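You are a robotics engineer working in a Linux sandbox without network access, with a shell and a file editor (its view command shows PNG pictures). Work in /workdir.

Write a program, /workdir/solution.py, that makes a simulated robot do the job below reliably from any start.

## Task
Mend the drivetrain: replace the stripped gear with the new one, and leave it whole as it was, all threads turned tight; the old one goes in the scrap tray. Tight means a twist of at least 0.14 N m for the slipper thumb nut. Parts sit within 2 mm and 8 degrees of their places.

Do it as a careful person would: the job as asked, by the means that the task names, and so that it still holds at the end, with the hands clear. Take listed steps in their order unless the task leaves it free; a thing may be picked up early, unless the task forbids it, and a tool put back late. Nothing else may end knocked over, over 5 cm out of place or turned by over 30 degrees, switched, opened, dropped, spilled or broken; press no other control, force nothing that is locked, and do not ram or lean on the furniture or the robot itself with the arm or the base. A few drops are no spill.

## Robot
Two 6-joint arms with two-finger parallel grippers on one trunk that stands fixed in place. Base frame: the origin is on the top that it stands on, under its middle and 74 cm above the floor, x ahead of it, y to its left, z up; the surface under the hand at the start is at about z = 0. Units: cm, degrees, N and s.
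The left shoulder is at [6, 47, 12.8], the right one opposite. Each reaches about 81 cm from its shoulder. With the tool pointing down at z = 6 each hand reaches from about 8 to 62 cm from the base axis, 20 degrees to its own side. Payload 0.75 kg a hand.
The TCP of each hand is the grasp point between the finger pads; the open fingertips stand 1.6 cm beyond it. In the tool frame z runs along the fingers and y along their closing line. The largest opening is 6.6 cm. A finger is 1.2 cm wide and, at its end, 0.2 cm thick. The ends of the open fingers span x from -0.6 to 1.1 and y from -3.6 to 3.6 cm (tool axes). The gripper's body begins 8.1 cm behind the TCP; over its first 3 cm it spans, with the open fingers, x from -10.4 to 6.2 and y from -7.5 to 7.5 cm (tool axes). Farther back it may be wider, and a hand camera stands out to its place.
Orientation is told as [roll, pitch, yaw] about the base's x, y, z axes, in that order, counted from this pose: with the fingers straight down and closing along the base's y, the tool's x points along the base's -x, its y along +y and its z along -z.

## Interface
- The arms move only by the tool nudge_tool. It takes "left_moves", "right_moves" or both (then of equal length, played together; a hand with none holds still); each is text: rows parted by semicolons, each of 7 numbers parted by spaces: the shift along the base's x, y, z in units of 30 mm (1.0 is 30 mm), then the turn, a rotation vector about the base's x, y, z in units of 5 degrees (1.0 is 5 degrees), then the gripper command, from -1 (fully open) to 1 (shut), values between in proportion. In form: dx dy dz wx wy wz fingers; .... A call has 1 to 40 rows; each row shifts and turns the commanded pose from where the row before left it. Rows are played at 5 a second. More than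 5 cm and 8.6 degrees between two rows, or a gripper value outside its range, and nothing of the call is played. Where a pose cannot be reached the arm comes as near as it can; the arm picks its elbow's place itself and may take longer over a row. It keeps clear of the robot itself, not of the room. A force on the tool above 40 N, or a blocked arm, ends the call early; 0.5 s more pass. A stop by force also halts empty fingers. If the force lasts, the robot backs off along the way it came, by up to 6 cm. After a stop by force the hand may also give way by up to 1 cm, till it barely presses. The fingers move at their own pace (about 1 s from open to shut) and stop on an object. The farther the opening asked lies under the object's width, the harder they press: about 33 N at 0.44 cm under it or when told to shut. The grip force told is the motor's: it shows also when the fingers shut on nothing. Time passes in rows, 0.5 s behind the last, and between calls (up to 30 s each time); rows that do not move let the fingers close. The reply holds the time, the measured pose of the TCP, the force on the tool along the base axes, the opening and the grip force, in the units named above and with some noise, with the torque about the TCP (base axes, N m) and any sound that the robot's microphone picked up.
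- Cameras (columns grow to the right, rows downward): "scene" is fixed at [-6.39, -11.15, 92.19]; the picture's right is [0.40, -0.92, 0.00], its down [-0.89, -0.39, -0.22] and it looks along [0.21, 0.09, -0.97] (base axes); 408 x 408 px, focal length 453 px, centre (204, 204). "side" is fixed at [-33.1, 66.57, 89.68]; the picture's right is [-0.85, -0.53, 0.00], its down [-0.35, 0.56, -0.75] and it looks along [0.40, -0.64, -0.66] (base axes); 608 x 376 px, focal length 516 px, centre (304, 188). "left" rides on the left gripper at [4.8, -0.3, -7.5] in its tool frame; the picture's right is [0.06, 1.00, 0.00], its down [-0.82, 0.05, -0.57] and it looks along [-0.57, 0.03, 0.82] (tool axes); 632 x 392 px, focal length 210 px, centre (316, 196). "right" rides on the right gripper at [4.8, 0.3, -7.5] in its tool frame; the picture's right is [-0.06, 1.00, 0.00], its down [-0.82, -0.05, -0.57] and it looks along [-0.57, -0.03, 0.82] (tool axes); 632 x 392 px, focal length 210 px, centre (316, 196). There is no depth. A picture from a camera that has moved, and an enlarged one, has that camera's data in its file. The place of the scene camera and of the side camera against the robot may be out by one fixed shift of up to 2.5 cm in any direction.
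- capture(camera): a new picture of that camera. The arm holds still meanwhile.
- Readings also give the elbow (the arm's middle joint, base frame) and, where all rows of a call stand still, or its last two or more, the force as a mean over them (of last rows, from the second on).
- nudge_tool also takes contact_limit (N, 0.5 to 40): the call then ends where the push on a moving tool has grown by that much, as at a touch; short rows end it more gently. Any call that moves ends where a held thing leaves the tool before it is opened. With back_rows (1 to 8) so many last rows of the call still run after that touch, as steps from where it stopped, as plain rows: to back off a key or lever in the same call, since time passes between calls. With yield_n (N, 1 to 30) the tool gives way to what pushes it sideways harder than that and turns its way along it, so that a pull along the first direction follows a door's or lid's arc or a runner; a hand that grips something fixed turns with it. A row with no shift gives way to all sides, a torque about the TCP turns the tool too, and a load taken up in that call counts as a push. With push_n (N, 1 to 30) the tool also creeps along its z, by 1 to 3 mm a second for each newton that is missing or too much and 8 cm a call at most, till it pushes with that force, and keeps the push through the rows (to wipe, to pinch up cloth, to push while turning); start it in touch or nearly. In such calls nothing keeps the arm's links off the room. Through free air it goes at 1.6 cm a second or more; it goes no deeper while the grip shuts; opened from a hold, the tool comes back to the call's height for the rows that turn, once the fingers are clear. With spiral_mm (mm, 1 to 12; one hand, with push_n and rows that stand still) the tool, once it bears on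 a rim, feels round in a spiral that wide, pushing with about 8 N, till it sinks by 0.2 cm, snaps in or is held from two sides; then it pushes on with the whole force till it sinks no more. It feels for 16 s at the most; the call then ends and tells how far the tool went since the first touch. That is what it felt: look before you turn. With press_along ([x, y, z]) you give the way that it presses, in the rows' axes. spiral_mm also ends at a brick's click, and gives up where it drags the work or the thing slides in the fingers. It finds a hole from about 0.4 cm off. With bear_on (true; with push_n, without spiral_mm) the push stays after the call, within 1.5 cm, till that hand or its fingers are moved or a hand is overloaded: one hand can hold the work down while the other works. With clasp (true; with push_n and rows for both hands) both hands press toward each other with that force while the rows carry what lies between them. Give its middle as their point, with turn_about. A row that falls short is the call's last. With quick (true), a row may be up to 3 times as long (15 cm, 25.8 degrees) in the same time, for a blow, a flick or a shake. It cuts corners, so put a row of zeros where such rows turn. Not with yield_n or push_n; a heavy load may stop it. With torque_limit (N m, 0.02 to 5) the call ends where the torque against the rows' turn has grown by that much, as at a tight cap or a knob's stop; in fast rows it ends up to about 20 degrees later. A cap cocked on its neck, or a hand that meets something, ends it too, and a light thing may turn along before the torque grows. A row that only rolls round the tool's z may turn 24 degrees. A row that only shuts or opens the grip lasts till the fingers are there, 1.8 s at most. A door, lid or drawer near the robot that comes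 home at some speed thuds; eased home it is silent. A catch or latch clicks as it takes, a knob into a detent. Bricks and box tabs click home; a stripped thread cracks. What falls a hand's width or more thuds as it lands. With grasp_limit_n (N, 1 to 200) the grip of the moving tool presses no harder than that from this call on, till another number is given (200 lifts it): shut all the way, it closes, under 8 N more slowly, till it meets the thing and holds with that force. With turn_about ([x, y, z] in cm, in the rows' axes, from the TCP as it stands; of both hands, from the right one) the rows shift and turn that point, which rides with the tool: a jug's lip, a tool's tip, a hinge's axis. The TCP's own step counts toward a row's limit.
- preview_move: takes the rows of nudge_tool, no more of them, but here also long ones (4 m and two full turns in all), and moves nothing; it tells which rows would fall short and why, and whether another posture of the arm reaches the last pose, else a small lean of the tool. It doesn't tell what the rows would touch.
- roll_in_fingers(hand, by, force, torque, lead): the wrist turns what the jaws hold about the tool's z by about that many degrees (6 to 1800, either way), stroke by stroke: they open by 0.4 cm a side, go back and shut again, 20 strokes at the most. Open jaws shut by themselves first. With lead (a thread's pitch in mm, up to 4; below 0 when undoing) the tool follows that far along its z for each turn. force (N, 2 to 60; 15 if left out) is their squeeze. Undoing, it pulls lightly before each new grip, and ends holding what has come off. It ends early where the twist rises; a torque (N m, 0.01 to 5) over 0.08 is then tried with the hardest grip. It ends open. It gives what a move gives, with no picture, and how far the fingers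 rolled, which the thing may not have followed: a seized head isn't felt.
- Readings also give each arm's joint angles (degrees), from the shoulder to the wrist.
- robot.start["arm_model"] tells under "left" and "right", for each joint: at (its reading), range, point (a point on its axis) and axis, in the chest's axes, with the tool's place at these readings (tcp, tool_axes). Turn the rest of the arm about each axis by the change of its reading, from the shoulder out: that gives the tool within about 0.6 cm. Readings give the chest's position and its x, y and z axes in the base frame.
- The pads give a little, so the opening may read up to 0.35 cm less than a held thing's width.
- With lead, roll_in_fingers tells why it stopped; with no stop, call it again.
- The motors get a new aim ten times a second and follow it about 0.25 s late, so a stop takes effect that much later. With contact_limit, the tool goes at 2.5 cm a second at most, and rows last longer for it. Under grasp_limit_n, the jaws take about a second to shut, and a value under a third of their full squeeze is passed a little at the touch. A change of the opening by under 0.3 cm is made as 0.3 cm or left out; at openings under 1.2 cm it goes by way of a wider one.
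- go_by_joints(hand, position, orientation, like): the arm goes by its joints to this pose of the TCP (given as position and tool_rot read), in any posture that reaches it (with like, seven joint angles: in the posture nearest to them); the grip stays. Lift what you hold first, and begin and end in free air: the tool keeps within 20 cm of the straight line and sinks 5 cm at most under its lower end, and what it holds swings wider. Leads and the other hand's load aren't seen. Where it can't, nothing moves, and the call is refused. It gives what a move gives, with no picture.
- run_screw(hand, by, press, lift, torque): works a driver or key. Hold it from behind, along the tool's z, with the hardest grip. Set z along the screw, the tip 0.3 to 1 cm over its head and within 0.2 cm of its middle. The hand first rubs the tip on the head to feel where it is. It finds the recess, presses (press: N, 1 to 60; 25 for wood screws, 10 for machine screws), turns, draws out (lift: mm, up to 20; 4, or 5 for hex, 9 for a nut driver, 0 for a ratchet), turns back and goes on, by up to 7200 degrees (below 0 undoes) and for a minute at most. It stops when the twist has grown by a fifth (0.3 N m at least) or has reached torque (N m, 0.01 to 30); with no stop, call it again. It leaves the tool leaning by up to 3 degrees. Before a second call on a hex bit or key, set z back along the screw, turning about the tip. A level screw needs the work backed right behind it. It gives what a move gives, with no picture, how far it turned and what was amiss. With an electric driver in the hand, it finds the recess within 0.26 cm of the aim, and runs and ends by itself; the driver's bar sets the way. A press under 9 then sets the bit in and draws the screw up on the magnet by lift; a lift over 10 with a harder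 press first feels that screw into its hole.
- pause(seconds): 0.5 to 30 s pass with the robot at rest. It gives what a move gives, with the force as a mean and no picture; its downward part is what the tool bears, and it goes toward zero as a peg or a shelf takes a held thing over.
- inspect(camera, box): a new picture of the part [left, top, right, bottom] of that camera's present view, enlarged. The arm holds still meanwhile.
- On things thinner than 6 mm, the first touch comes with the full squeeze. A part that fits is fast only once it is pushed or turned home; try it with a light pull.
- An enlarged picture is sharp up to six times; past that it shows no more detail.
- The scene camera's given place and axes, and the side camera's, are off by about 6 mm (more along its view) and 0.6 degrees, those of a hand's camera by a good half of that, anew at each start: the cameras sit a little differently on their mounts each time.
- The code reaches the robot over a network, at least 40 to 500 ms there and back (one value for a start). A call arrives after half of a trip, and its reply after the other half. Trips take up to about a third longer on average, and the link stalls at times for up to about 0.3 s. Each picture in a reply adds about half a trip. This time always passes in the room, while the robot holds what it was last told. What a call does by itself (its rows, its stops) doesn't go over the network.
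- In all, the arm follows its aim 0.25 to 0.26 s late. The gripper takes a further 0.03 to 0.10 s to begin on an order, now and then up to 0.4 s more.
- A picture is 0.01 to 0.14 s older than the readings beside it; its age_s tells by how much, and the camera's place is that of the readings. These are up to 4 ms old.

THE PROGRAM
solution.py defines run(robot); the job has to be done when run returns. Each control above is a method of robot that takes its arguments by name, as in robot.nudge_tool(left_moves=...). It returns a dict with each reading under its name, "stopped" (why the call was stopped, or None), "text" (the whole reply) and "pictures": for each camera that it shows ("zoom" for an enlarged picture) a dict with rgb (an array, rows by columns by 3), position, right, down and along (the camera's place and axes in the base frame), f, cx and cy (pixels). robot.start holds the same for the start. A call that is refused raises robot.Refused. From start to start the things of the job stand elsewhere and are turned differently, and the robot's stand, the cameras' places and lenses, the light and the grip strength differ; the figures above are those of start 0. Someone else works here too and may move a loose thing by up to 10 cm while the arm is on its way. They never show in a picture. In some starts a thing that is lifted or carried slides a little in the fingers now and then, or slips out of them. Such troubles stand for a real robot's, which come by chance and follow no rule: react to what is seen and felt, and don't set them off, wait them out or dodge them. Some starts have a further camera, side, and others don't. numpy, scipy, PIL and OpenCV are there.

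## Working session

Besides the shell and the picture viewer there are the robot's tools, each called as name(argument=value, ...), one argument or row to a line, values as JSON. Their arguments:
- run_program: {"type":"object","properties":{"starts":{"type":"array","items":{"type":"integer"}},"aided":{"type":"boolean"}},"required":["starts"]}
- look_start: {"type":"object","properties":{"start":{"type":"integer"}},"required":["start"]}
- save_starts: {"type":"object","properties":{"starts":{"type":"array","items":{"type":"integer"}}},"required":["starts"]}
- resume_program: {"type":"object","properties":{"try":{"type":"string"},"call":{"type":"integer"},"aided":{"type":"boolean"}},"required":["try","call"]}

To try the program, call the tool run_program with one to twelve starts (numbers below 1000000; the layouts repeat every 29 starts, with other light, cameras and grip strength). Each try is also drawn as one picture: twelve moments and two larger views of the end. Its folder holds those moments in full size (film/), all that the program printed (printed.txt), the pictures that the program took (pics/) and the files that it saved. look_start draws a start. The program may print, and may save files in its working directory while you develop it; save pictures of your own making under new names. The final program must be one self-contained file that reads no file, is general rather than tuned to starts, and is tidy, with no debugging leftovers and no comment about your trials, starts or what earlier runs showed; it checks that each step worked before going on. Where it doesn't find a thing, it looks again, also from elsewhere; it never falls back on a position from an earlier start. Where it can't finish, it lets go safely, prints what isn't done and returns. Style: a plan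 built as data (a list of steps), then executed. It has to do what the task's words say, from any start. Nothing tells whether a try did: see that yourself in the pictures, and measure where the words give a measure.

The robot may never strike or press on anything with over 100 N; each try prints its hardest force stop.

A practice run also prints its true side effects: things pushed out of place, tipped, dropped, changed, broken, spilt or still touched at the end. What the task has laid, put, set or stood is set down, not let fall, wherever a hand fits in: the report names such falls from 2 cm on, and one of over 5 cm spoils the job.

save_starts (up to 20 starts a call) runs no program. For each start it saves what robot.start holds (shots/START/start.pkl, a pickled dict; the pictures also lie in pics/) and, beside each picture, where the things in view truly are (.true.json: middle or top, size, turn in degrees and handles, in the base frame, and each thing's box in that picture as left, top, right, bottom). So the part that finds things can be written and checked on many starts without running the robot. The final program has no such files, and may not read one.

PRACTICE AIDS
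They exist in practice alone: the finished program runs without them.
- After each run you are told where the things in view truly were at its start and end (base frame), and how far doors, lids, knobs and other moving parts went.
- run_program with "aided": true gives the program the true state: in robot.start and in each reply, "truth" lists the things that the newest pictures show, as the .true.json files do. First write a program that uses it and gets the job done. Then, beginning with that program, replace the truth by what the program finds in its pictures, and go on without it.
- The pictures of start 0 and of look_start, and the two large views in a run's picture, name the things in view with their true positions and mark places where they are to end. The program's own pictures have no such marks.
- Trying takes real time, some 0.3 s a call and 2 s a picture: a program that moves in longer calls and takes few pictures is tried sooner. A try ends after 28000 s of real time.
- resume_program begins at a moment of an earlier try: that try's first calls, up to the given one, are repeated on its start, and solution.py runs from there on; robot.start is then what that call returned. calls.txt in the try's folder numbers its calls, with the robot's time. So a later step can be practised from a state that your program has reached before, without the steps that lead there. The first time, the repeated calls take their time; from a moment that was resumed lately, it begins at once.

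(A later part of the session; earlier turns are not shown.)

```bash
cd /workdir && cat src/40_hand.py src/50_handling.py
```

```text
# -------------------------------------------------------------------------------------------- hands

JOINTS = [0, 1, 3, 4, 5, 6]  # the moving ones among the seven that are told
DEAD_BAND = np.array([0.15, 0.7, 0.4, 0.12, 0.08, 0.1])  # how far friction lets each trail its command
LEAST_STEP = np.array([0.2, 0.1, 0.3, 0.03, 0.03, 0.4])  # smaller errors are left to other joints
OPEN, SHUT = -1.0, 1.0
ROW_UNITS = np.array([3.0, 3.0, 3.0, 5.0, 5.0, 5.0])

Load = namedtuple("Load", "thing seat")  # what a hand holds, and its pose in tool axes


class Hand:
    """One arm with its gripper and camera.  Its poses are the readings, with their tilt put right."""

    def __init__(self, robot, side):
        self.robot, self.side, self.sign = robot, side, 1 if side == "left" else -1
        self.model = robot.start["arm_model"][side]
        self.grip, self.load = OPEN, None
        self.axis = np.array([0.0, 0.0, 1.0])  # the commanded pose's roll axis, pointing up
        self.trail = np.zeros(6)  # how far each joint stands behind its command
        self.slant = np.eye(3)  # the readings' tilt error, in axes that swing with the first joint
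        self.read(robot.start)
        self.pictures = [robot.start["pictures"][side]]
        self.mount = inv(self.told) @ told_camera(self.pictures[0])

    def read(self, reply):
        self.reply = reply
        turned = Rotation.from_euler("xyz", reply[self.side + "_tool_rot"], degrees=True).as_matrix()
        self.told = pose(turned @ DOWN, reply[self.side + "_position"])
        self.joints = np.array(reply[self.side + "_joint angles"], float)[JOINTS]
        self.gap = float(reply[self.side + "_finger_gap"])
        self.swing = turn([0, 0, -self.sign * self.joints[0]])
        return reply

    @property
    def tilt(self):
        return self.swing @ self.slant @ self.swing.T

    @property
    def pose(self):
        return pose(self.tilt @ self.told[:3, :3], self.told[:3, 3])

    @property
    def place(self):
        return self.told[:3, 3].copy()

    @property
    def yaw(self):
        return yaw_of(self.pose)

    def jacobian(self, joints):
        """The tool's shift and turn (cm and degrees) for one degree of each joint."""
        frame, axes = pose(place=self.reply["chest position"]), []
        for index, angle in zip(JOINTS, joints):
            axis, point = np.array(self.model["axis"][index]), np.array(self.model["point"][index])
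            axes.append((frame[:3, :3] @ axis, apply(frame, point)))
            rotation = turn(axis * (angle - self.model["at"][index]))
            frame = frame @ pose(rotation, point - rotation @ point)
        tcp = apply(frame, self.model["tcp"])
        return np.array([np.r_[np.radians(np.cross(axis, tcp - point)), axis] for axis, point in axes]).T

    def send(self, rows, **options):
        """Plays rows of a shift and a turn; gives the reason if they were cut short."""
        text = "; ".join(" ".join(f"{value:.5f}" for value in (*(row / ROW_UNITS), self.grip)) for row in rows)
        reply = self.read(self.robot.nudge_tool(**{self.side + "_moves": text}, **options))
        return reply["stopped"] or ("out of reach" if "out of reach" in reply["text"] else None)

    def play(self, motion, pace=2.0):
        """Plays a shift and turn in equal rows of at most pace cm."""
        count = int(np.clip(np.ceil(max(norm(motion[:3]) / pace, norm(motion[3:]) / 7.5)), 1, 40))
        before = self.told
        stopped = self.send([motion / count] * count)
        if stopped:
            weighted = motion * [1, 1, 1, 0.1, 0.1, 0.1]
            motion = motion * np.clip(difference(self.told, before) @ weighted / max(motion @ weighted, 1e-9), 0, 1)
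        self.axis = turn(motion[3:]) @ self.axis
        return stopped

    def roll(self, angle, step=20.0, **options):
        """Turns the last joint alone, counter-clockwise as seen from above."""
        count = int(np.clip(np.ceil(abs(angle) / step), 1, 40))
        return self.send([np.r_[0, 0, 0, self.axis * angle / count]] * count, **options)

    def advance(self, motion, pace=2.0):
        """Moves by a shift and turn, taking up the dead band of each joint that has to reverse."""
        before = joints = self.joints
        for _ in range(8 if norm(motion[:3]) > 2 else 0):
            joints = joints + np.linalg.lstsq(self.jacobian(joints), motion / 8, rcond=1e-3)[0]
        jacobian = self.jacobian(joints)
        wanted = np.linalg.lstsq(jacobian, motion, rcond=1e-3)[0]
        extra = np.where(abs(wanted) > 0.02, np.sign(wanted) * DEAD_BAND - self.trail, 0)
        stopped = self.play(motion + jacobian @ extra, pace)
        went = self.joints - before
        self.trail = np.clip(self.trail + wanted + extra - went, -DEAD_BAND, DEAD_BAND)
        self.trail = np.where((abs(went) > 0.25) & (went * wanted > 0), np.sign(wanted) * DEAD_BAND, self.trail)
        if stopped:
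            self.trail[:] = 0
        return stopped

    def error_to(self, goal):
        """The shift and turn to a pose; a wide turn is a plain roll that never passes the trunk's side."""
        error = difference(pose(self.tilt.T @ goal[:3, :3], goal[:3, 3]), self.told)
        swing = yaw_of(goal) - self.yaw
        return np.r_[error[:3], self.axis * swing] if abs(swing) > 30 else error

    def trim(self, error):
        """The part of a small error that is worth moving for, with the wrist making the finest steps."""
        jacobian = self.jacobian(self.joints)
        weights = np.array([1, 1, 0.4, 0.03, 0.03, 0.03])
        moving = np.ones(6, bool)
        for group in ([0, 2], [1, 5], [3, 4]):
            step = np.linalg.lstsq(jacobian * moving * weights[:, None], error * weights, rcond=1e-4)[0]
            moving[group] = abs(step[group]) > LEAST_STEP[group]
        return jacobian @ (step * moving)

    def go(self, goal, within=1.0, pace=2.5, tries=6):
        """Goes straight to a pose through free air, and corrects until it is that close."""
        stops = 0
        for attempt in range(tries + 1):
            error = self.error_to(goal)
            if norm(error[:2]) < within and abs(error[2]) < max(within, 0.15) and norm(error[3:]) < 1 + 3 * within:
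                return True
            if attempt < tries:
                large = norm(error[:3]) > 0.8 or norm(error[3:]) > 2
                stopped = self.advance(error if large else self.trim(error), pace)
                stops += bool(stopped)
                if stops > 1:
                    raise Trouble(f"the {self.side} hand is held up: {stopped}")
        return False

    def set_gap(self, gap, **options):
        self.grip = float(np.clip(1 - 2 * gap / WIDEST, OPEN, SHUT))
        self.send([np.zeros(6)] * 2, **options)

    def blockers(self):
        finger = np.vstack([FINGER_EDGES.reshape(-1, 3), FINGER_ROOT]) - [0, (WIDEST - self.gap) / 2, 0]
        held = [cloud_of(self.load.thing.shape[0], self.pose @ self.load.seat, 1.1)] if self.load else []
        return [apply(self.pose, finger * [1, side, 1]) for side in (1, -1)] + held

    def look(self, at=None):
        """A new view: the whole picture, or one enlarged so that it just shows the given points."""
        camera, blockers = self.pose @ self.mount, self.blockers()
        if at is not None:
            whole = View(self.pictures[0], camera)
            pixels, size = whole.project(at), np.array(whole.rgb.shape[1::-1])
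            low, high = np.clip(pixels.min(0) - 10, 0, size), np.clip(pixels.max(0) + 10, 0, size)
            extent = size * np.clip(((high - low) / size).max(), 0.25, 1.0)
            low = np.clip((low + high - extent) / 2, 0, size - extent)
            if extent[0] < 0.9 * size[0]:
                reply = self.robot.inspect(camera=self.side, box=[int(v) for v in (*low, *(low + extent))])
                return View(reply["pictures"]["zoom"], camera, blockers)
        return View(self.robot.capture(camera=self.side)["pictures"][self.side], camera, blockers)

    def seat_camera(self):
        """Finds the camera's place on the hand from the open fingers, dark in all pictures so far."""
        self.pictures.append(self.robot.capture(camera=self.side)["pictures"][self.side])
        brightest = np.max([picture["rgb"] for picture in self.pictures], 0)
        fit = fit_fingertips(View(dict(self.pictures[0], rgb=brightest), self.mount))
        if fit.share > 0.8:
            self.mount = inv(fit.pose) @ self.mount
        return fit.share > 0.8

    def level_by(self, frame):
        """Puts the tilt right by a thing seen that truly stands upright; gives its corrected pose."""
        rotation = levelling(frame)
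        self.slant = self.swing.T @ rotation @ self.swing @ self.slant
        return pose(place=self.place) @ pose(rotation) @ pose(place=-self.place) @ frame


# ----------------------------------------------------------------------------------------- handling

TRAVEL = 14.5  # the TCP's height at which a held part clears everything on the bench
LOOKOUTS = [(17, 3, 23), (17, 22, 21), (26, 12, 22), (26, 30, 21), (12, 12, 23), (17, -8, 24)]  # y to the hand's side
REST = (24, 32, 22)
SQUEEZE = 20  # N


def width_of(part):
    return 2 * min(norm(part.shape[0].xy[0]), 2.5) if part is NUT else 5.0


class Bench:
    """The two hands, where each thing was last seen, and the ways of finding and handling them."""

    def __init__(self, robot):
        self.left, self.right = Hand(robot, "left"), Hand(robot, "right")
        self.at = {}

    def travel(self, hand, place, yaw=0.0):
        """Rises clear of everything, then goes across."""
        if hand.place[2] < TRAVEL - 1 and norm(hand.place[:2] - place[:2]) > 1.5:
            hand.go(pointing_down([*hand.place[:2], TRAVEL], hand.yaw), 1.5)
        hand.go(pointing_down(place, yaw), 1.0)

    def retire(self, hand):
        self.travel(hand, np.array(REST) * [1, hand.sign, 1])

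    def see(self, hand, thing):
        """Looks for a thing from where the hand stands: closely at its last place, then all around."""
        fit, guess = None, self.at.get(thing.name)
        if guess is not None:
            view = hand.look(np.vstack([cloud_of(prism, guess, 1.2) for prism in thing.shape[:2]]))
            fit = refine(view, thing, guess, 0.6)
        fit = fit or detect(hand.look(), thing, hand.place, 24)
        if fit:
            self.at[thing.name] = hand.level_by(fit.pose) if thing is MOTOR or thing is TRAY else fit.pose
        return fit is not None

    def find(self, hand, thing):
        """Looks for a thing from one lookout after another."""
        for place in LOOKOUTS:
            self.travel(hand, np.array(place) * [1, hand.sign, 1])
            if self.see(hand, thing):
                return self.at[thing.name]
        raise Trouble(f"the {thing.name} is not to be seen")

    def approach(self, hand, thing, yaw, stages):
        """Comes down over a thing by (height, tolerance) stages, and anew whenever it has moved."""
        if thing.name not in self.at:
            self.find(hand, thing)
        for _ in range(5):
            self.travel(hand, [*self.at[thing.name][:2, 3], TRAVEL], yaw)
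            for height, within in [(None, 2.0)] + stages:
                before = self.at[thing.name][:3, 3]
                if height:
                    hand.go(pointing_down(before + [0, 0, height], yaw), within)
                if not self.see(hand, thing):
                    self.find(hand, thing)
                    break
                if norm(self.at[thing.name][:2, 3] - before[:2]) > max(within, 0.7):
                    break
            else:
                return self.at[thing.name]
        raise Trouble(f"the {thing.name} does not stay in place")

    def grasp(self, hand, part, frame):
        hand.set_gap(0, grasp_limit_n=SQUEEZE)
        if abs(hand.gap - width_of(part) + 0.15) > 0.4:
            raise Trouble(f"the fingers missed the {part.name}")
        hand.load = Load(part, inv(hand.pose) @ frame)

    def check_load(self, hand):
        """Measures how the held part sits in the fingers."""
        part, seat = hand.load
        if hand.gap < width_of(part) - 0.8:
            raise Trouble(f"the {part.name} has slipped from the fingers")
        view = hand.look(cloud_of(part.shape[0], hand.pose @ seat, 1.3))
        view.blockers = []
        fit = refine(view, part, hand.pose @ seat, 0.4)
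        if not fit:
            raise Trouble(f"the {part.name} is not where it should be in the fingers")
        hand.load = Load(part, inv(hand.pose) @ fit.pose)

    def pick(self, hand, part, yaw, margin):
        """Takes a loose part from above, with the fingertips that far above its underside."""
        hand.set_gap(min(WIDEST, width_of(part) + 2.4))
        height = FINGERTIP + margin
        frame = self.approach(hand, part, yaw, [(height + 4, 0.4), (height + 1.5, 0.12), (height, 0.08)])
        self.grasp(hand, part, frame)
        hand.advance(np.array([0, 0, 1.5, 0, 0, 0]), 0.4)
        self.check_load(hand)

    def sink(self, hand, depth, step=0.4):
        """Lowers the hand until it bears on something; gives how far it then lags, or 0 if it does not."""
        start, sent = hand.place[2], 0.0
        while sent < depth:
            sent += step
            hand.advance(np.array([0, 0, -step, 0, 0, 0]), 0.2)
            lag = sent - (start - hand.place[2])
            if lag > 0.35:
                return lag
        return 0.0

    def release(self, hand, lag):
        """Takes the push off, opens, and rises clear."""
        part, seat = hand.load
        hand.play(np.array([0, 0, lag, 0, 0, 0]), 0.3)
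        self.at[part.name], hand.load = hand.pose @ seat, None
        hand.set_gap(min(WIDEST, width_of(part) + 2.4))
        hand.advance(np.array([0, 0, 3.0, 0, 0, 0]), 0.75)

    def set_down(self, hand, place):
        """Stands the held part on a surface."""
        above = np.array(place) + [0, 0, hand.load.seat[2, 3] + 0.7]
        hand.go(pointing_down(above, hand.yaw), 0.5)
        self.check_load(hand)
        self.release(hand, self.sink(hand, 2.4))
```

```bash
cd /workdir && cat src/60_job.py dev/dbg.py dev/e.py dev/build.sh
```

```text
# ------------------------------------------------------------------------------------------ the job

STROKE = (-85.0, 105.0)  # the right hand's yaws at the two ends of a stroke on the nut
NUT_GAP = 3.9


def gear_yaw(motor):
    """The hand's yaw nearest to zero at which both fingers stay well clear of the pinion."""
    across = wrapped(yaw_of(motor), 180)
    return float(np.clip(0, across - 30, across + 30))


class Repair(Bench):
    """The steps of the job.  Each checks its own outcome and raises Trouble if it fell short."""

    def __init__(self, robot):
        super().__init__(robot)
        self.undone = 0.0  # turns

    def seat_cameras(self):
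        for hand in (self.left, self.right):
            self.travel(hand, (18, 22 * hand.sign, 24), -45 * hand.sign)
            hand.pictures.append(hand.robot.capture(camera=hand.side)["pictures"][hand.side])
            self.retire(hand)
            if not hand.seat_camera():
                raise Trouble(f"the {hand.side} camera does not show its fingertips")

    def over_nut(self, yaw, rise):
        self.right.go(pointing_down(apply(self.at[MOTOR.name], [0, 0, NUT_SEAT + rise + FINGERTIP + 0.4]), yaw), 0.2)

    def comes_away(self, hand):
        """Pulls lightly on the held nut, and eases off again if it holds."""
        start = hand.place[2]
        hand.advance(np.array([0, 0, 0.5, 0, 0, 0]), 0.4)
        if hand.place[2] - start > 0.2:
            return True
        hand.advance(np.array([0, 0, -0.5, 0, 0, 0]), 0.4)
        return False

    def unscrew_nut(self):
        hand = self.right
        hand.set_gap(NUT_GAP)
        self.approach(hand, MOTOR, STROKE[0], [(12.3, 0.15)])
        while self.undone < 2 * THREAD_TURNS:
            rise = PITCH * min(self.undone, THREAD_TURNS)
            self.over_nut(STROKE[0], rise)
            self.grasp(hand, NUT, self.at[MOTOR.name] @ pose(place=(0, 0, NUT_SEAT + rise)))
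            start = hand.yaw
            hand.roll(STROKE[1] - start)
            self.undone += (hand.yaw - start) / 360
            if self.undone > THREAD_TURNS - 0.5 and self.comes_away(hand):
                hand.advance(np.array([0, 0, 1.0, 0, 0, 0]), 0.4)
                return self.check_load(hand)
            hand.load = None
            hand.set_gap(NUT_GAP)
            hand.roll(STROKE[0] - hand.yaw)
            self.see(hand, MOTOR)
        raise Trouble("the nut does not come off")

    def set_nut_aside(self):
        hand, shaft = self.right, self.at[MOTOR.name][:2, 3]

        def allowed(places):
            return (norm(places[..., :2] - shaft, axis=-1) > 15) & (places[..., 0] < 31) & (abs(places[..., 1] + 22) < 13)

        self.travel(hand, (25, -25, 17))
        spot, room = bare_spot(hand.look(), hand.place[:2], allowed)
        if room < 2.5:
            raise Trouble("there is no room for the nut")
        self.travel(hand, [*spot[:2], 8])
        self.set_down(hand, spot)

    def scrap_old_gear(self):
        hand = self.right
        hand.set_gap(WIDEST)
        self.travel(hand, (17, -20, 20))
        self.see(hand, TRAY)
        height = GEAR_SEAT + FINGERTIP
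        motor = self.approach(hand, MOTOR, gear_yaw(self.at[MOTOR.name]), [(height + 2, 0.15), (height, 0.12)])
        self.grasp(hand, OLD_GEAR, motor @ pose(place=(0, 0, GEAR_SEAT)))
        hand.advance(np.array([0, 0, 2.4, 0, 0, 0]), 0.25)
        self.check_load(hand)
        tray = self.approach(hand, TRAY, hand.yaw, [(9, 0.6)])
        self.set_down(hand, apply(tray, [0, 0, TRAY_FLOOR]))
        self.retire(hand)

    def align(self, hand, height, within):
        """Brings the held part's underside onto the shaft's axis at that height, its bore square to the hub."""
        motor, (part, seat) = self.at[MOTOR.name], hand.load
        yaw = hand.yaw + (0 if part is NUT else wrapped(yaw_of(motor) - yaw_of(hand.pose @ seat), 60))
        goal = pointing_down([0, 0, 0], yaw)
        return hand.go(shifted(goal, apply(motor, [0, 0, height]) - apply(goal, seat[:3, 3])), within, 0.5, 12)

    def take_new_gear(self):
        hand = self.left
        motor = self.find(hand, MOTOR)
        gear = self.approach(hand, NEW_GEAR, 0, [])
        self.pick(hand, NEW_GEAR, gear_yaw(motor) - wrapped(yaw_of(motor) - yaw_of(gear), 60), 0.1)


import pickle, sys, time, traceback
np.set_printoptions(suppress=True, linewidth=200, precision=3)
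_N = [0]; CALLS = [0]; VERBOSE = [1]; LAST = {}
def truth(reply, name):
    return next((t for t in reply.get('truth', []) if t['name'] == name), None)
def keep(view, tag, **extra):
    _N[0] += 1
    d = dict(rgb=view.rgb.astype(np.uint8), f=view.f, cx=view.centre[0], cy=view.centre[1], camera=view.camera, blockers=view.blockers, **extra)
    pickle.dump(d, open('v%03d_%s.pkl' % (_N[0], tag), 'wb'))
    cv2.imwrite('v%03d_%s.jpg' % (_N[0], tag), d['rgb'][..., ::-1])
    return view
def unkeep(path):
    d = pickle.load(open(path, 'rb')); v = View(d, d['camera'], d['blockers']); v.extra = d; return v
def overlay(view, shape, frame, k=1.5, im=None):
    im = cv2.resize(view.rgb.astype(np.uint8), None, fx=k, fy=k, interpolation=cv2.INTER_CUBIC) if im is None else im
    m = match_outline(view, shape, frame, 3.0)
    if m:
        pts, edges, nor, met = m; uv = view.project(apply(frame, pts)); e = ((uv - edges) * nor).sum(1)
        for u, o, r in zip(uv, met, e):
            cv2.circle(im, tuple(np.clip(u * k, -9999, 9999).astype(int).tolist()), 1, (0, 255, 0) if o and abs(r) < 1.2 else (255, 255, 0) if o else (255, 0, 255), -1)
    return im
def show(f): return '%s lean %s yaw %.1f' % (f[:3, 3].round(2), (-turn_vector(levelling(f))[:2]).round(1), yaw_of(f))
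def truths(names=('motor unit', 'slipper thumb nut', 'stripped gear', 'new gear')):
    return ' '.join('%s%s y%.0f t%s' % (n[:3], t['centre'], t['yaw'], t['tilt']) for n in names for t in [truth(LAST, n)] if t)
class Spy:
    def __init__(self, robot): self._r, self.start, self.Refused = robot, robot.start, robot.Refused
    def __getattr__(self, name):
        def call(**k):
            r = getattr(self._r, name)(**k); CALLS[0] += 1; LAST.update(r)
            if r.get('stopped') or r.get('sound') or 'out of reach' in r.get('text', '') or 'sound' in r.get('text', ''):
                print('  !! c%d' % CALLS[0], r.get('stopped'), r.get('sound'), [l[:200] for l in r['text'].split('\n') if 'reach' in l or 'sound' in l])
            return r
        return call
def stamp(): return 'c%d t%.0f' % (CALLS[0], LAST.get('time_s', 0))
def brief(h, tag=''):
    r = h.reply
    print(stamp(), tag, h.side[0], h.place, 'yaw %.1f lean %.1f' % (h.yaw, lean_of(h.pose)), 'F', np.round(r[h.side + '_ft_force']), 'Mz', r[h.side + '_moment'][2], 'gap', h.gap, truths())
def wrap(cls, name, after):
    old = getattr(cls, name)
    def new(self, *a, **k):
        c0 = CALLS[0]; out = old(self, *a, **k); after(self, a, k, out, CALLS[0] - c0); return out
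    setattr(cls, name, new)
def instrument():
    global refine, detect
    wrap(Hand, 'look', lambda h, a, k, v, n: keep(v, h.side[0] + ('z' if a else 'w'), tool=h.pose, truth=LAST.get('truth'), gap=h.gap))
    wrap(Hand, 'go', lambda h, a, k, ok, n: (n and VERBOSE[0]) and print('   go', h.side[0], a[0][:3, 3].round(1), 'in', a[1] if len(a) > 1 else 1, 'n', n, '' if ok else 'FAILED', h.error_to(a[0]).round(2)))
    wrap(Hand, 'set_gap', lambda h, a, k, o, n: VERBOSE[0] > 1 and brief(h, 'gap'))
    wrap(Hand, 'roll', lambda h, a, k, o, n: VERBOSE[0] and brief(h, 'roll %.0f' % a[0]))
    wrap(Bench, 'see', lambda b, a, k, o, n: print('  see v%03d' % _N[0], a[0].side[0], a[1].name, ('WIDE ' if n > 1 else '') + (show(b.at[a[1].name]) + ' share %.2f %d' % LAST['fit'][1:] if o else 'NONE'), 'tilt', turn_vector(a[0].tilt)[:2].round(1)))
    wrap(Bench, 'check_load', lambda b, a, k, o, n: print('  load v%03d' % _N[0], a[0].load.thing.name, show(pose(DOWN) @ a[0].load.seat), 'share %.2f %d' % LAST['fit'][1:], 'gap', a[0].gap, truths()))
    wrap(Bench, 'grasp', lambda b, a, k, o, n: print('  grasp', a[1].name, show(pose(DOWN) @ a[0].load.seat), 'gap', a[0].gap))
    wrap(Bench, 'sink', lambda b, a, k, o, n: brief(a[0], 'sink lag %.2f n %d' % (o, n)))
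    wrap(Bench, 'release', lambda b, a, k, o, n: brief(a[0], 'released'))
    old_refine, old_detect = refine, detect
    def refine(*a, **k):
        f = old_refine(*a, **k)
        if f: LAST['fit'] = f
        return f
    def detect(*a, **k):
        f = old_detect(*a, **k)
        if f: LAST['fit'] = f
        return f
def save(job, tag):
    d = {k: v for k, v in job.__dict__.items() if k not in ('left', 'right')}
    for h in (job.left, job.right):
        d[h.side] = {k: v for k, v in h.__dict__.items() if k not in ('robot', 'load')}
        d[h.side]['load'] = h.load and (h.load.thing.name, h.load.seat)
    pickle.dump(dict(job=d, calls=CALLS[0], n=_N[0]), open(tag + '.state', 'wb')); print('=====', tag, stamp(), truths())
def load(robot, path):
    d = pickle.load(open(path, 'rb')); CALLS[0] = d['calls']; job = Repair.__new__(Repair); spy = Spy(robot)
    for k, v in d['job'].items():
        if k in ('left', 'right'):
            h = Hand.__new__(Hand); h.__dict__.update(v); h.robot = spy
            if h.load: h.load = Load({t.name: t for t in (NUT, NEW_GEAR, OLD_GEAR)}[h.load[0]], h.load[1])
            v = h
        setattr(job, k, v)
    return job
def run(robot):
    instrument()
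    job = Repair(Spy(robot))
    for name in ('seat_cameras', 'unscrew_nut', 'set_nut_aside', 'scrap_old_gear', 'take_new_gear'):
        try: getattr(job, name)()
        except Trouble as e: print('TROUBLE', e); break
        save(job, name)
#!/bin/bash
# build.sh [experiment.py]: library + debug helpers + experiment -> solution.py ; also dev/lib.py
cd /workdir
cat src/[1-8]*.py dev/dbg.py > dev/lib.py
if [ -n "$1" ]; then cat dev/lib.py "$1" > solution.py; fi
```

```bash
cd /workdir && cat runs/018_start0/printed.txt | cut -c1-260
```

```text
   go l [18. 22. 24.] in 1.0 n 1  [-0.15  0.   -0.48 -0.28 -0.28 -0.2 ]
   go l [24. 32. 22.] in 1.0 n 1  [ 0.19 -0.17 -0.11 -0.   -0.3   0.5 ]
   go r [ 18. -22.  24.] in 1.0 n 1  [-0.05  0.14 -0.26  0.28 -0.28  0.2 ]
   go r [ 24. -32.  22.] in 1.0 n 1  [ 0.21  0.08 -0.26 -0.1  -0.5  -0.5 ]
===== seat_cameras c8 t9 mot[19.8, -2.2, 4.5] y-69 t0 sli[19.3, -0.7, 9.2] y-69 t0 str[19.3, -0.7, 8.0] y-69 t0 new[18.2, 19.0, 1.9] y-96 t0
   go r [17. -3. 23.] in 1.0 n 2  [-0.12 -0.1  -0.02  0.2  -0.1   0.2 ]
  see v001 r motor unit [18.36 -0.41  0.1 ] lean [ 0. -0.] yaw -68.5 share 1.00 190 tilt [-2.3 -2.2]
   go r [18.4 -0.4 14.5] in 1.0 n 1  [ 0.17  0.36 -0.02  1.59  0.89 -0.22]
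  see v002 r motor unit [18.49 -0.34  0.12] lean [ 0. -0.] yaw -69.0 share 1.00 207 tilt [-2.6 -2.3]
   go r [18.5 -0.3 12.4] in 0.15 n 1  [-0.04 -0.04 -0.1   0.46  0.09  0.15]
  see v003 r motor unit [18.52 -0.3   0.2 ] lean [0. 0.] yaw -69.3 share 1.00 182 tilt [-2.5 -2.1]
   go r [18.5 -0.3 10.7] in 0.2 n 1  [-0.05 -0.01 -0.04 -0.26 -0.3   0.04]
  grasp nut [-0.04 -0.02 -1.72] lean [ 0.3 -0.3] yaw 15.7 gap 2.01
c19 t26 roll 190 r [18.55 -0.29 10.44] yaw 104.8 lean 0.9 F [-0. -1.  1.] Mz -0.08 gap 1.98 mot[19.8, -2.2, 4.5] y-69 t0 sli[19.3, -0.7, 9.2] y124 t0 str[19.3, -0.7, 8.0] y-69 t0 new[18.2, 19.0, 1.9] y-96 t0
c21 t30 roll -190 r [18.55 -0.53 10.32] yaw -84.5 lean 0.4 F [ -4. -10.  -2.] Mz 0.02 gap 3.86 mot[19.8, -2.2, 4.5] y-69 t0 sli[19.3, -0.7, 9.2] y124 t0 str[19.3, -0.7, 8.0] y-77 t0 new[18.2, 19.0, 1.9] y-96 t0
  see v004 r motor unit [18.53 -0.29  0.16] lean [-0. -0.] yaw -69.4 share 1.00 160 tilt [-2.6 -2.1]
   go r [18.5 -0.3 10.7] in 0.2 n 2  [ 0.06 -0.03  0.1  -0.05 -0.33  0.44]
  grasp nut [-0.09  0.   -1.78] lean [0.3 0. ] yaw 16.2 gap 2.01
c26 t37 roll 191 r [18.52 -0.22 10.53] yaw 104.3 lean 0.7 F [2. 8. 3.] Mz -0.04 gap 1.95 mot[19.8, -2.2, 4.5] y-69 t0 sli[19.3, -0.7, 9.3] y-52 t0 str[19.3, -0.7, 8.0] y-77 t0 new[18.2, 19.0, 1.9] y-96 t0
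c28 t41 roll -190 r [18.41 -0.5  10.42] yaw -84.4 lean 0.6 F [-1. -2.  2.] Mz -0.03 gap 3.86 mot[19.8, -2.2, 4.5] y-69 t0 sli[19.3, -0.7, 9.3] y-51 t0 str[19.3, -0.7, 8.0] y-77 t0 new[18.2, 19.0, 1.9] y-96 t0
  see v005 r motor unit [18.53 -0.3   0.16] lean [-0.  0.] yaw -69.4 share 0.99 158 tilt [-2.6 -2.1]
   go r [18.5 -0.3 10.7] in 0.2 n 2  [-0.01 -0.06 -0.08 -0.15 -0.03  0.45]
  grasp nut [-0.07  0.02 -1.95] lean [0.2 0. ] yaw 16.1 gap 2.05
c33 t48 roll 190 r [18.49 -0.21 10.75] yaw 104.5 lean 0.7 F [ 1.  5. -0.] Mz -0.05 gap 1.95 mot[19.8, -2.2, 4.5] y-69 t0 sli[19.3, -0.7, 9.3] y127 t0 str[19.3, -0.7, 8.0] y-77 t0 new[18.2, 19.0, 1.9] y-96 t0
c35 t51 roll -190 r [18.45 -0.42 10.79] yaw -84.1 lean 0.3 F [ 1.  6. -2.] Mz 0.0 gap 3.86 mot[19.8, -2.2, 4.5] y-69 t0 sli[19.3, -0.7, 9.3] y127 t0 str[19.3, -0.7, 8.0] y-77 t0 new[18.2, 19.0, 1.9] y-96 t0
  see v006 r motor unit [18.54 -0.31  0.17] lean [ 0. -0.] yaw -69.3 share 0.99 165 tilt [-2.6 -2.1]
  grasp nut [-0.15 -0.   -2.  ] lean [0.2 0.1] yaw 15.3 gap 2.05
c38 t56 roll 190 r [18.5  -0.17 10.85] yaw 104.3 lean 0.9 F [ 2. 10. -1.] Mz -0.02 gap 1.98 mot[19.8, -2.2, 4.5] y-69 t0 sli[19.3, -0.7, 9.4] y-53 t0 str[19.3, -0.7, 8.0] y-77 t0 new[18.2, 19.0, 1.9] y-96 t0
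c40 t60 roll -190 r [18.44 -0.45 10.87] yaw -84.5 lean 0.2 F [ 3.  8. -0.] Mz 0.02 gap 3.86 mot[19.8, -2.2, 4.5] y-69 t0 sli[19.3, -0.7, 9.4] y-53 t0 str[19.3, -0.7, 8.0] y-77 t0 new[18.2, 19.0, 1.9] y-96 t0
  see v007 r motor unit [18.5  -0.3   0.15] lean [0. 0.] yaw -69.2 share 1.00 170 tilt [-2.5 -2.1]
  grasp nut [-0.2  -0.03 -2.09] lean [0.1 0. ] yaw 15.5 gap 2.05
c43 t65 roll 190 r [18.47 -0.14 10.96] yaw 104.5 lean 1.0 F [ 2.  6. -0.] Mz -0.04 gap 1.98 mot[19.8, -2.2, 4.5] y-69 t0 sli[19.2, -0.8, 9.4] y127 t0 str[19.2, -0.8, 8.0] y-76 t0 new[18.2, 19.0, 1.9] y-96 t0
c45 t68 roll -190 r [18.42 -0.37 10.97] yaw -84.8 lean 0.3 F [-1. -0. -2.] Mz 0.0 gap 3.86 mot[19.8, -2.2, 4.5] y-69 t0 sli[19.2, -0.8, 9.4] y128 t0 str[19.2, -0.8, 8.0] y-76 t0 new[18.2, 19.0, 1.9] y-96 t0
  see v008 r motor unit [18.48 -0.34  0.16] lean [0. 0.] yaw -69.0 share 1.00 170 tilt [-2.6 -2.1]
  grasp nut [-0.02 -0.03 -2.11] lean [-0.1 -0.3] yaw 15.9 gap 2.05
c48 t73 roll 190 r [18.53 -0.35 11.01] yaw 104.2 lean 0.7 F [ 2.  6. -0.] Mz -0.01 gap 1.95 mot[19.8, -2.2, 4.5] y-69 t0 sli[19.2, -0.8, 9.4] y-52 t0 str[19.2, -0.8, 8.0] y-76 t0 new[18.2, 19.0, 1.9] y-96 t0
c50 t77 roll -189 r [18.45 -0.49 11.07] yaw -84.4 lean 0.3 F [-1. -3. -2.] Mz 0.0 gap 3.86 mot[19.8, -2.2, 4.5] y-69 t0 sli[19.2, -0.8, 9.4] y-52 t0 str[19.2, -0.8, 8.0] y-76 t0 new[18.2, 19.0, 1.9] y-96 t0
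  see v009 r motor unit [18.51 -0.31  0.16] lean [ 0. -0.] yaw -69.1 share 1.00 173 tilt [-2.5 -2.1]
  grasp nut [-0.16  0.   -2.19] lean [ 0.1 -0.2] yaw 15.6 gap 2.05
c53 t82 roll 190 r [18.47 -0.2  11.14] yaw 105.0 lean 1.1 F [ 3.  7. -0.] Mz 0.02 gap 1.95 mot[19.8, -2.2, 4.5] y-69 t0 sli[19.2, -0.8, 9.5] y127 t0 str[19.2, -0.8, 8.0] y-76 t0 new[18.2, 19.0, 1.9] y-96 t0
c55 t86 roll -190 r [18.49 -0.37 11.13] yaw -84.5 lean 0.5 F [ 2.  4. -0.] Mz 0.03 gap 3.86 mot[19.8, -2.2, 4.5] y-69 t0 sli[19.2, -0.8, 9.5] y127 t0 str[19.2, -0.8, 8.0] y-76 t0 new[18.2, 19.0, 1.9] y-96 t0
  see v010 r motor unit [18.49 -0.34  0.16] lean [0. 0.] yaw -69.1 share 1.00 173 tilt [-2.6 -2.1]
  grasp nut [-0.07 -0.02 -2.19] lean [-0.1 -0.3] yaw 15.5 gap 2.05
c58 t91 roll 190 r [18.48 -0.23 11.18] yaw 104.5 lean 1.1 F [1. 2. 0.] Mz -0.03 gap 1.95 mot[19.8, -2.2, 4.5] y-69 t0 sli[19.2, -0.8, 9.5] y-53 t0 str[19.2, -0.8, 8.0] y-76 t0 new[18.2, 19.0, 1.9] y-96 t0
c60 t95 roll -190 r [18.41 -0.5  11.19] yaw -84.6 lean 0.3 F [ -3. -12.  -4.] Mz -0.02 gap 3.86 mot[19.8, -2.2, 4.5] y-69 t0 sli[19.2, -0.8, 9.5] y-53 t0 str[19.2, -0.8, 8.0] y-76 t0 new[18.2, 19.0, 1.9] y-96 t0
  see v011 r motor unit [18.51 -0.32  0.16] lean [0. 0.] yaw -69.1 share 1.00 171 tilt [-2.6 -2.1]
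   go r [18.5 -0.3 11. ] in 0.2 n 2  [-0.1  -0.1   0.06 -0.03  0.1  -0.24]
  grasp nut [ 0.02  0.01 -1.97] lean [-0.1 -0. ] yaw 15.6 gap 2.05
c65 t101 roll 190 r [18.51 -0.35 11.01] yaw 104.3 lean 0.5 F [ 4. 13. -0.] Mz -0.01 gap 1.95 mot[19.8, -2.2, 4.5] y-69 t0 sli[19.2, -0.8, 9.6] y129 t0 str[19.2, -0.8, 8.0] y-76 t0 new[18.2, 19.0, 1.9] y-96 t0
c67 t105 roll -190 r [18.38 -0.55 11.08] yaw -84.3 lean 0.4 F [-0.  0. -4.] Mz -0.01 gap 3.86 mot[19.8, -2.2, 4.5] y-69 t0 sli[19.2, -0.8, 9.6] y129 t0 str[19.2, -0.8, 8.0] y-76 t0 new[18.2, 19.0, 1.9] y-96 t0
  see v012 r motor unit [18.5  -0.31  0.17] lean [-0.  0.] yaw -69.2 share 1.00 169 tilt [-2.6 -2.2]
   go r [18.5 -0.3 11.1] in 0.2 n 1  [-0.14 -0.11  0.13 -0.12  0.22  0.46]
  grasp nut [ 0.24  0.02 -1.87] lean [-0.4 -0.2] yaw 16.1 gap 2.01
c71 t111 roll 190 r [18.49 -0.4  10.82] yaw 104.3 lean 0.6 F [ -2. -10.   2.] Mz 0.0 gap 1.95 mot[19.7, -2.2, 4.5] y-70 t0 sli[19.2, -0.7, 9.6] y-55 t0 str[19.2, -0.7, 8.0] y-77 t0 new[18.2, 19.0, 1.9] y-96 t0
c73 t115 roll -189 r [18.67  0.   10.84] yaw -84.4 lean 0.6 F [ -3. -10.  -2.] Mz 0.02 gap 3.86 mot[19.7, -2.2, 4.5] y-70 t0 sli[19.2, -0.7, 9.6] y-55 t0 str[19.2, -0.7, 8.0] y-77 t0 new[18.2, 19.0, 1.9] y-96 t0
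  see v013 r motor unit [18.47 -0.24  0.15] lean [0. 0.] yaw -69.7 share 1.00 166 tilt [-2.6 -2.2]
   go r [18.5 -0.2 11.1] in 0.2 n 1  [ 0.01  0.05 -0.04  0.47 -0.22  0.04]
  grasp nut [ 0.09  0.03 -2.24] lean [ 0.3 -0.2] yaw 15.6 gap 2.01
c77 t120 roll 190 r [18.49 -0.34 11.35] yaw 104.5 lean 0.6 F [ 1.  2. -2.] Mz 0.02 gap 1.98 mot[19.7, -2.2, 4.5] y-70 t0 sli[19.2, -0.7, 9.6] y129 t0 str[19.2, -0.7, 8.0] y-77 t0 new[18.2, 19.0, 1.9] y-96 t0
c81 t127 roll -190 r [18.35 -0.29 11.18] yaw -84.6 lean 0.6 F [-2. -6.  1.] Mz 0.01 gap 3.86 mot[19.7, -2.2, 4.5] y-70 t0 sli[19.2, -0.7, 9.6] y129 t0 str[19.2, -0.7, 8.0] y-77 t0 new[18.2, 19.0, 1.9] y-96 t0
  see v014 r motor unit [18.46 -0.25  0.15] lean [-0.  0.] yaw -69.6 share 1.00 171 tilt [-2.6 -2.2]
  grasp nut [-0.08  0.   -2.07] lean [0.5 0. ] yaw 15.3 gap 2.05
c84 t132 roll 190 r [18.42 -0.17 11.2 ] yaw 104.4 lean 0.6 F [2. 6. 5.] Mz 0.02 gap 1.95 mot[19.7, -2.2, 4.5] y-70 t0 sli[19.2, -0.7, 9.7] y-52 t0 str[19.2, -0.7, 8.0] y-77 t0 new[18.2, 19.0, 1.9] y-96 t0
  load v015 nut [-0.07 -0.01 -2.03] lean [-0.6  0.1] yaw 15.6 share 0.96 51 gap 1.95 mot[19.7, -2.2, 4.5] y-70 t0 sli[19.3, -0.5, 11.2] y-52 t0 str[19.2, -0.7, 8.0] y-77 t0 new[18.2, 19.0, 1.9] y-96 t0
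===== unscrew_nut c87 t135 mot[19.7, -2.2, 4.5] y-70 t0 sli[19.3, -0.5, 11.2] y-52 t0 str[19.2, -0.7, 8.0] y-77 t0 new[18.2, 19.0, 1.9] y-96 t0
   go r [18.5  0.  14.5] in 1.5 n 1  [-0.09 -0.07  0.05 -0.18  0.01  0.02]
   go r [ 25. -25.  17.] in 1.0 n 2  [ 0.09  0.08  0.26  0.37 -0.71  0.01]
   go r [ 25.9 -33.6   8. ] in 1.0 n 1  [ 0.06  0.02  0.11  0.26 -1.33  0.29]
   go r [ 25.9 -33.6   2.7] in 0.5 n 1  [-0.08  0.06 -0.26 -0.44  0.5  -0.27]
  load v017 nut [-0.08 -0.01 -2.03] lean [-0.8  0.6] yaw 15.5 share 0.90 47 gap 1.95 mot[19.7, -2.2, 4.5] y-70 t0 sli[26.1, -34.1, 1.5] y-155 t1 str[19.2, -0.7, 8.0] y-77 t0 new[18.2, 19.0, 1.9] y-96 t0
c98 t148 sink lag 0.39 n 4 r [ 26.07 -33.61   1.78] yaw 0.2 lean 0.9 F [-5. -4. 26.] Mz 0.13 gap 1.98 mot[19.7, -2.2, 4.5] y-70 t0 sli[26.1, -34.0, 0.7] y-156 t0 str[19.2, -0.7, 8.0] y-77 t0 new[18.2, 19.0, 1.9] y-96 t0
c101 t152 released r [ 26.07 -33.55   4.79] yaw -0.0 lean 1.2 F [-0.  0. -7.] Mz -0.09 gap 4.55 mot[19.7, -2.2, 4.5] y-70 t0 sli[26.1, -34.0, 0.7] y-156 t0 str[19.2, -0.7, 8.0] y-77 t0 new[18.2, 19.0, 1.9] y-96 t0
===== set_nut_aside c101 t152 mot[19.7, -2.2, 4.5] y-70 t0 sli[26.1, -34.0, 0.7] y-156 t0 str[19.2, -0.7, 8.0] y-77 t0 new[18.2, 19.0, 1.9] y-96 t0
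   go r [ 26.2 -33.5  14.5] in 1.5 n 1  [-0.1   0.01  0.25 -0.04  0.08 -0.19]
   go r [ 17. -20.  20.] in 1.0 n 1  [-0.21 -0.07  0.43  0.71  1.96  0.23]
  see v018 r scrap tray [ 15.48 -23.61   0.13] lean [ 0. -0.] yaw 113.2 share 1.00 108 tilt [-2.4 -2. ]
   go r [18.5 -0.3 14.5] in 1.0 n 1  [-0.11  0.05  0.12  0.34  2.34  0.01]
  see v019 r motor unit [18.4 -0.3  0.1] lean [ 0. -0.] yaw -69.4 share 1.00 205 tilt [-2.4 -2.3]
   go r [18.4 -0.3 11.2] in 0.15 n 3  [-0.03 -0.05 -0.03 -0.02 -0.   -0.03]
  see v020 r motor unit [18.48 -0.25  0.15] lean [-0.  0.] yaw -69.7 share 1.00 168 tilt [-2.5 -2.2]
   go r [18.5 -0.3  9.3] in 0.12 n 1  [-0.05 -0.   -0.12 -0.18  0.38  0.09]
  see v021 r motor unit [18.48 -0.22  0.17] lean [-0.  0.] yaw -69.9 share 0.99 143 tilt [-2.5 -2.1]
  grasp stripped gear [-0.08  0.01 -1.5 ] lean [-0.3  0.1] yaw -30.2 gap 4.88
  load v022 stripped gear [-0.05 -0.   -1.56] lean [-0.5 -0.2] yaw -37.8 share 0.94 85 gap 4.88 mot[19.7, -2.2, 4.5] y-70 t0 sli[26.1, -34.0, 0.7] y-156 t0 str[19.3, -0.6, 10.7] y-77 t0 new[18.2, 19.0, 1.9] y-96 t0
   go r [18.6 -0.2 14.5] in 1.5 n 1  [ 0.07 -0.13  0.19  0.15 -0.14 -0.11]
   go r [ 15.5 -23.6  14.5] in 1.0 n 2  [ 0.05  0.16  0.3   0.5  -0.6   0.37]
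  see v023 r scrap tray [ 15.49 -23.53   0.15] lean [ 0. -0.] yaw 112.7 share 1.00 76 tilt [-2.7 -1.9]
   go r [ 15.5 -23.5   9.2] in 0.6 n 1  [-0.1  -0.   -0.02  0.07  0.14  0.02]
  see v024 r scrap tray [ 15.63 -23.48   0.17] lean [-0.  0.] yaw 112.2 share 1.00 64 tilt [-2.4 -2. ]
   go r [ 15.6 -23.5   2.8] in 0.5 n 1  [ 0.04  0.04 -0.12 -0.02  0.23 -0.09]
  load v025 stripped gear [-0.03  0.   -2.23] lean [-0.1 -0.5] yaw -37.9 share 0.98 88 gap 4.88 mot[19.7, -2.2, 4.5] y-70 t0 sli[26.1, -34.0, 0.7] y-156 t0 str[16.2, -24.1, 1.1] y-76 t1 new[18.2, 19.0, 1.9] y-96 t0
c127 t182 sink lag 0.47 n 3 r [ 15.68 -23.29   2.22] yaw -39.4 lean 0.7 F [-1. -3. 24.] Mz 0.13 gap 4.88 mot[19.7, -2.2, 4.5] y-70 t0 sli[26.1, -34.0, 0.7] y-156 t0 str[16.3, -23.9, 0.9] y-76 t0 new[18.2, 19.0, 1.9] y-96 t0
c130 t186 released r [ 15.66 -23.47   5.31] yaw -39.7 lean 0.5 F [-1.  0. -7.] Mz -0.08 gap 6.57 mot[19.7, -2.2, 4.5] y-70 t0 sli[26.1, -34.0, 0.7] y-156 t0 str[16.2, -24.0, 0.9] y-76 t0 new[18.2, 19.0, 1.9] y-96 t0
   go r [ 15.7 -23.5  14.5] in 1.5 n 1  [-0.11 -0.21  0.08 -0.37  0.26 -0.38]
   go r [ 24. -32.  22.] in 1.0 n 1  [-0.04 -0.51  0.34  0.54 -2.45  0.31]
===== scrap_old_gear c132 t189 mot[19.7, -2.2, 4.5] y-70 t0 sli[26.1, -34.0, 0.7] y-156 t0 str[16.2, -24.0, 0.9] y-76 t0 new[18.2, 19.0, 1.9] y-96 t0
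   go l [17.  3. 23.] in 1.0 n 1  [ 0.09  0.33  0.99 -0.7   0.3  -0.2 ]
  see v027 l motor unit WIDE [18.98 -1.04  0.01] lean [0. 0.] yaw -70.6 share 1.00 189 tilt [0.5 0.9]
  see v028 l new gear [18.35 18.82  1.08] lean [ 0.5 -0.2] yaw 17.5 share 1.00 80 tilt [0.5 0.9]
   go l [18.3 18.8 14.5] in 1.0 n 1  [ 0.06 -0.29 -0.37  0.26 -0.05 -0.29]
  see v029 l new gear [18.19 18.51  1.54] lean [ 0.  -0.1] yaw 22.5 share 0.99 90 tilt [0.3 0.9]
   go l [18.2 18.5 14.5] in 1.0 n 1  [0.06 0.02 0.14 0.12 0.01 0.39]
  see v030 l new gear [18.26 18.45  1.51] lean [-0.3 -0.4] yaw 22.4 share 1.00 91 tilt [0.4 0.9]
   go l [18.3 18.5  7.2] in 0.4 n 1  [ 0.07 -0.18 -0.1  -0.08 -0.29 -0.01]
  see v031 l new gear [18.13 18.41  1.5 ] lean [-0.6 -0.3] yaw 22.5 share 1.00 90 tilt [0.3 0.9]
   go l [18.1 18.4  4.7] in 0.12 n 2  [ 0.03  0.02 -0.06  0.28  0.4  -0.22]
  see v032 l new gear [18.07 18.39  1.46] lean [-0.5 -0.4] yaw 22.5 share 0.97 88 tilt [0.4 0.9]
   go l [18.1 18.4  3.2] in 0.08 n 2  [ 0.06  0.03 -0.11  0.39  0.13  0.29]
  see v033 l new gear [18.08 18.4   1.45] lean [-0.5 -0.5] yaw 22.3 share 0.96 87 tilt [0.4 0.9]
  grasp new gear [-0.04  0.11 -1.89] lean [ 0.3 -0.1] yaw 89.9 gap 4.85
  load v034 new gear [-0.03  0.   -1.89] lean [-0.1 -0.3] yaw 89.9 share 0.84 76 gap 4.85 mot[19.7, -2.2, 4.5] y-70 t0 sli[26.1, -34.0, 0.7] y-156 t0 str[16.2, -24.0, 0.9] y-76 t0 new[18.2, 18.6, 3.5] y-96 t0
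===== take_new_gear c152 t210 mot[19.7, -2.2, 4.5] y-70 t0 sli[26.1, -34.0, 0.7] y-156 t0 str[16.2, -24.0, 0.9] y-76 t0 new[18.2, 18.6, 3.5] y-96 t0
```

```bash
cd /workdir && cat runs/018_start15/printed.txt | cut -c1-400; cat runs/018_start5/printed.txt | cut -c1-400; cat dev/lay.py; ls runs/018_start0 | head -30; ls shots/0
```

```text
   go l [18. 22. 24.] in 1.0 n 1  [ 0.02 -0.13 -0.7  -0.21 -0.21 -0.4 ]
   go l [24. 32. 22.] in 1.0 n 1  [-0.06 -0.18 -0.1  -0.2  -0.4   0.3 ]
   go r [ 18. -22.  24.] in 1.0 n 1  [ 0.01 -0.04  0.48  1.7  -0.28 -0.11]
   go r [ 24. -32.  22.] in 1.0 n 1  [ 0.27  0.03 -0.56  1.    0.7  -0.09]
===== seat_cameras c8 t11 mot[11.7, -4.4, 4.5] y-87 t0 sli[11.6, -2.8, 9.2] y-87 t0 str[11.6, -2.8, 8.0] y-87 t0 new[11.0, 16.1, 1.9] y-79 t0
   go r [17. -3. 23.] in 1.0 n 2  [-0.18 -0.17 -0.19 -0.1  -0.3   0.3 ]
  see v001 r motor unit [11.83 -2.67  0.04] lean [-0.  0.] yaw -91.6 share 0.97 160 tilt [ 0.1 -0.3]
  !! c13 None None ["right hand out of reach, approached as far as the arm can: row 3 (row 3: the arm would meet the robot's body; short by 0.7 cm and 6.0 degrees)"]
  !! c14 None None ["right hand out of reach, approached as far as the arm can: row 1 (row 1: the arm would meet the robot's body; short by 0.7 cm and 6.0 degrees)"]
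TROUBLE the right hand is held up: out of reach
   go l [18. 22. 24.] in 1.0 n 1  [-0.05 -0.08 -0.65 -0.14 -0.   -0.4 ]
   go l [24. 32. 22.] in 1.0 n 1  [ 0.06 -0.36 -0.15 -0.1  -0.2   0.2 ]
   go r [ 18. -22.  24.] in 1.0 n 1  [ 0.01 -0.03  0.16  1.41 -0.28  0.09]
   go r [ 24. -32.  22.] in 1.0 n 1  [ 0.12  0.23 -0.39  1.5   0.4  -0.09]
===== seat_cameras c8 t10 mot[15.3, -6.5, 4.5] y-83 t0 sli[15.1, -4.9, 9.2] y-83 t0 str[15.1, -4.9, 8.0] y-83 t0 new[10.5, 14.8, 1.9] y-92 t0
   go r [17. -3. 23.] in 1.0 n 2  [-0.16 -0.14  0.09  0.2   0.1  -0.1 ]
  see v001 r motor unit [14.76 -4.68  0.15] lean [ 0. -0.] yaw -84.1 share 1.00 231 tilt [-1.6 -0.7]
  !! c13 None None ["right hand out of reach, approached as far as the arm can: row 6 (row 6: the arm would meet the robot's body; short by 0.8 cm and 7.0 degrees)"]
  !! c14 None None ["right hand out of reach, approached as far as the arm can: row 1 (row 1: the arm would meet the robot's body; short by 0.7 cm and 7.0 degrees)"]
TROUBLE the right hand is held up: out of reach
import json,glob,numpy as np,cv2
ims=[]
def things(s):
    d={}
    for f in glob.glob('/workdir/shots/%d/pics/*.true.json'%s):
        for t in json.load(open(f))['things']: d[t['name']]=t
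    return d
if __name__=='__main__':
  for s in range(29):
    im=np.full((220,330,3),255,np.uint8); k=3.6
    P=lambda x,y:(int(165-y*k),int(200-x*k))
    for n,t in things(s).items():
        if 'size' not in t or 'centre' not in t: continue
        a=np.radians(t['yaw']);R=np.array([[np.cos(a),-np.sin(a)],[np.sin(a),np.cos(a)]])
        c=np.array([[1,1],[-1,1],[-1,-1],[1,-1]])*np.array(t['size'][:2])/2@R.T+t['centre'][:2]
        col={'motor unit':(0,0,0),'scrap tray':(0,0,255),'spares board':(200,150,0),'leaflet':(0,160,0)}.get(n,(150,150,150))
        cv2.polylines(im,[np.array([P(*p) for p in c])],True,col,1)
    cv2.circle(im,P(0,0),int(5*k),(0,0,0),1); cv2.circle(im,P(6,-47),int(9*k),(0,0,0),1); cv2.circle(im,P(6,47),int(9*k),(0,0,0),1)
    cv2.putText(im,str(s),(3,15),0,0.5,(0,0,0)); im[-1]=0; im[:,-1]=0
    ims.append(im)
  ims.append(ims[0]*0)
  cv2.imwrite('/workdir/dev/m.png',np.vstack([np.hstack(ims[i:i+5]) for i in range(0,30,5)]))
calls.txt
film
film.png
pics
printed.txt
scrap_old_gear.state
seat_cameras.state
set_nut_aside.state
solution.py
take_new_gear.state
unscrew_nut.state
v001_rw.jpg
v001_rw.pkl
v002_rz.jpg
v002_rz.pkl
v003_rz.jpg
v003_rz.pkl
v004_rz.jpg
v004_rz.pkl
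v005_rz.jpg
v005_rz.pkl
v006_rz.jpg
v006_rz.pkl
v007_rz.jpg
v007_rz.pkl
v008_rz.jpg
v008_rz.pkl
v009_rz.jpg
v009_rz.pkl
v010_rz.jpg
pics
start.pkl
```

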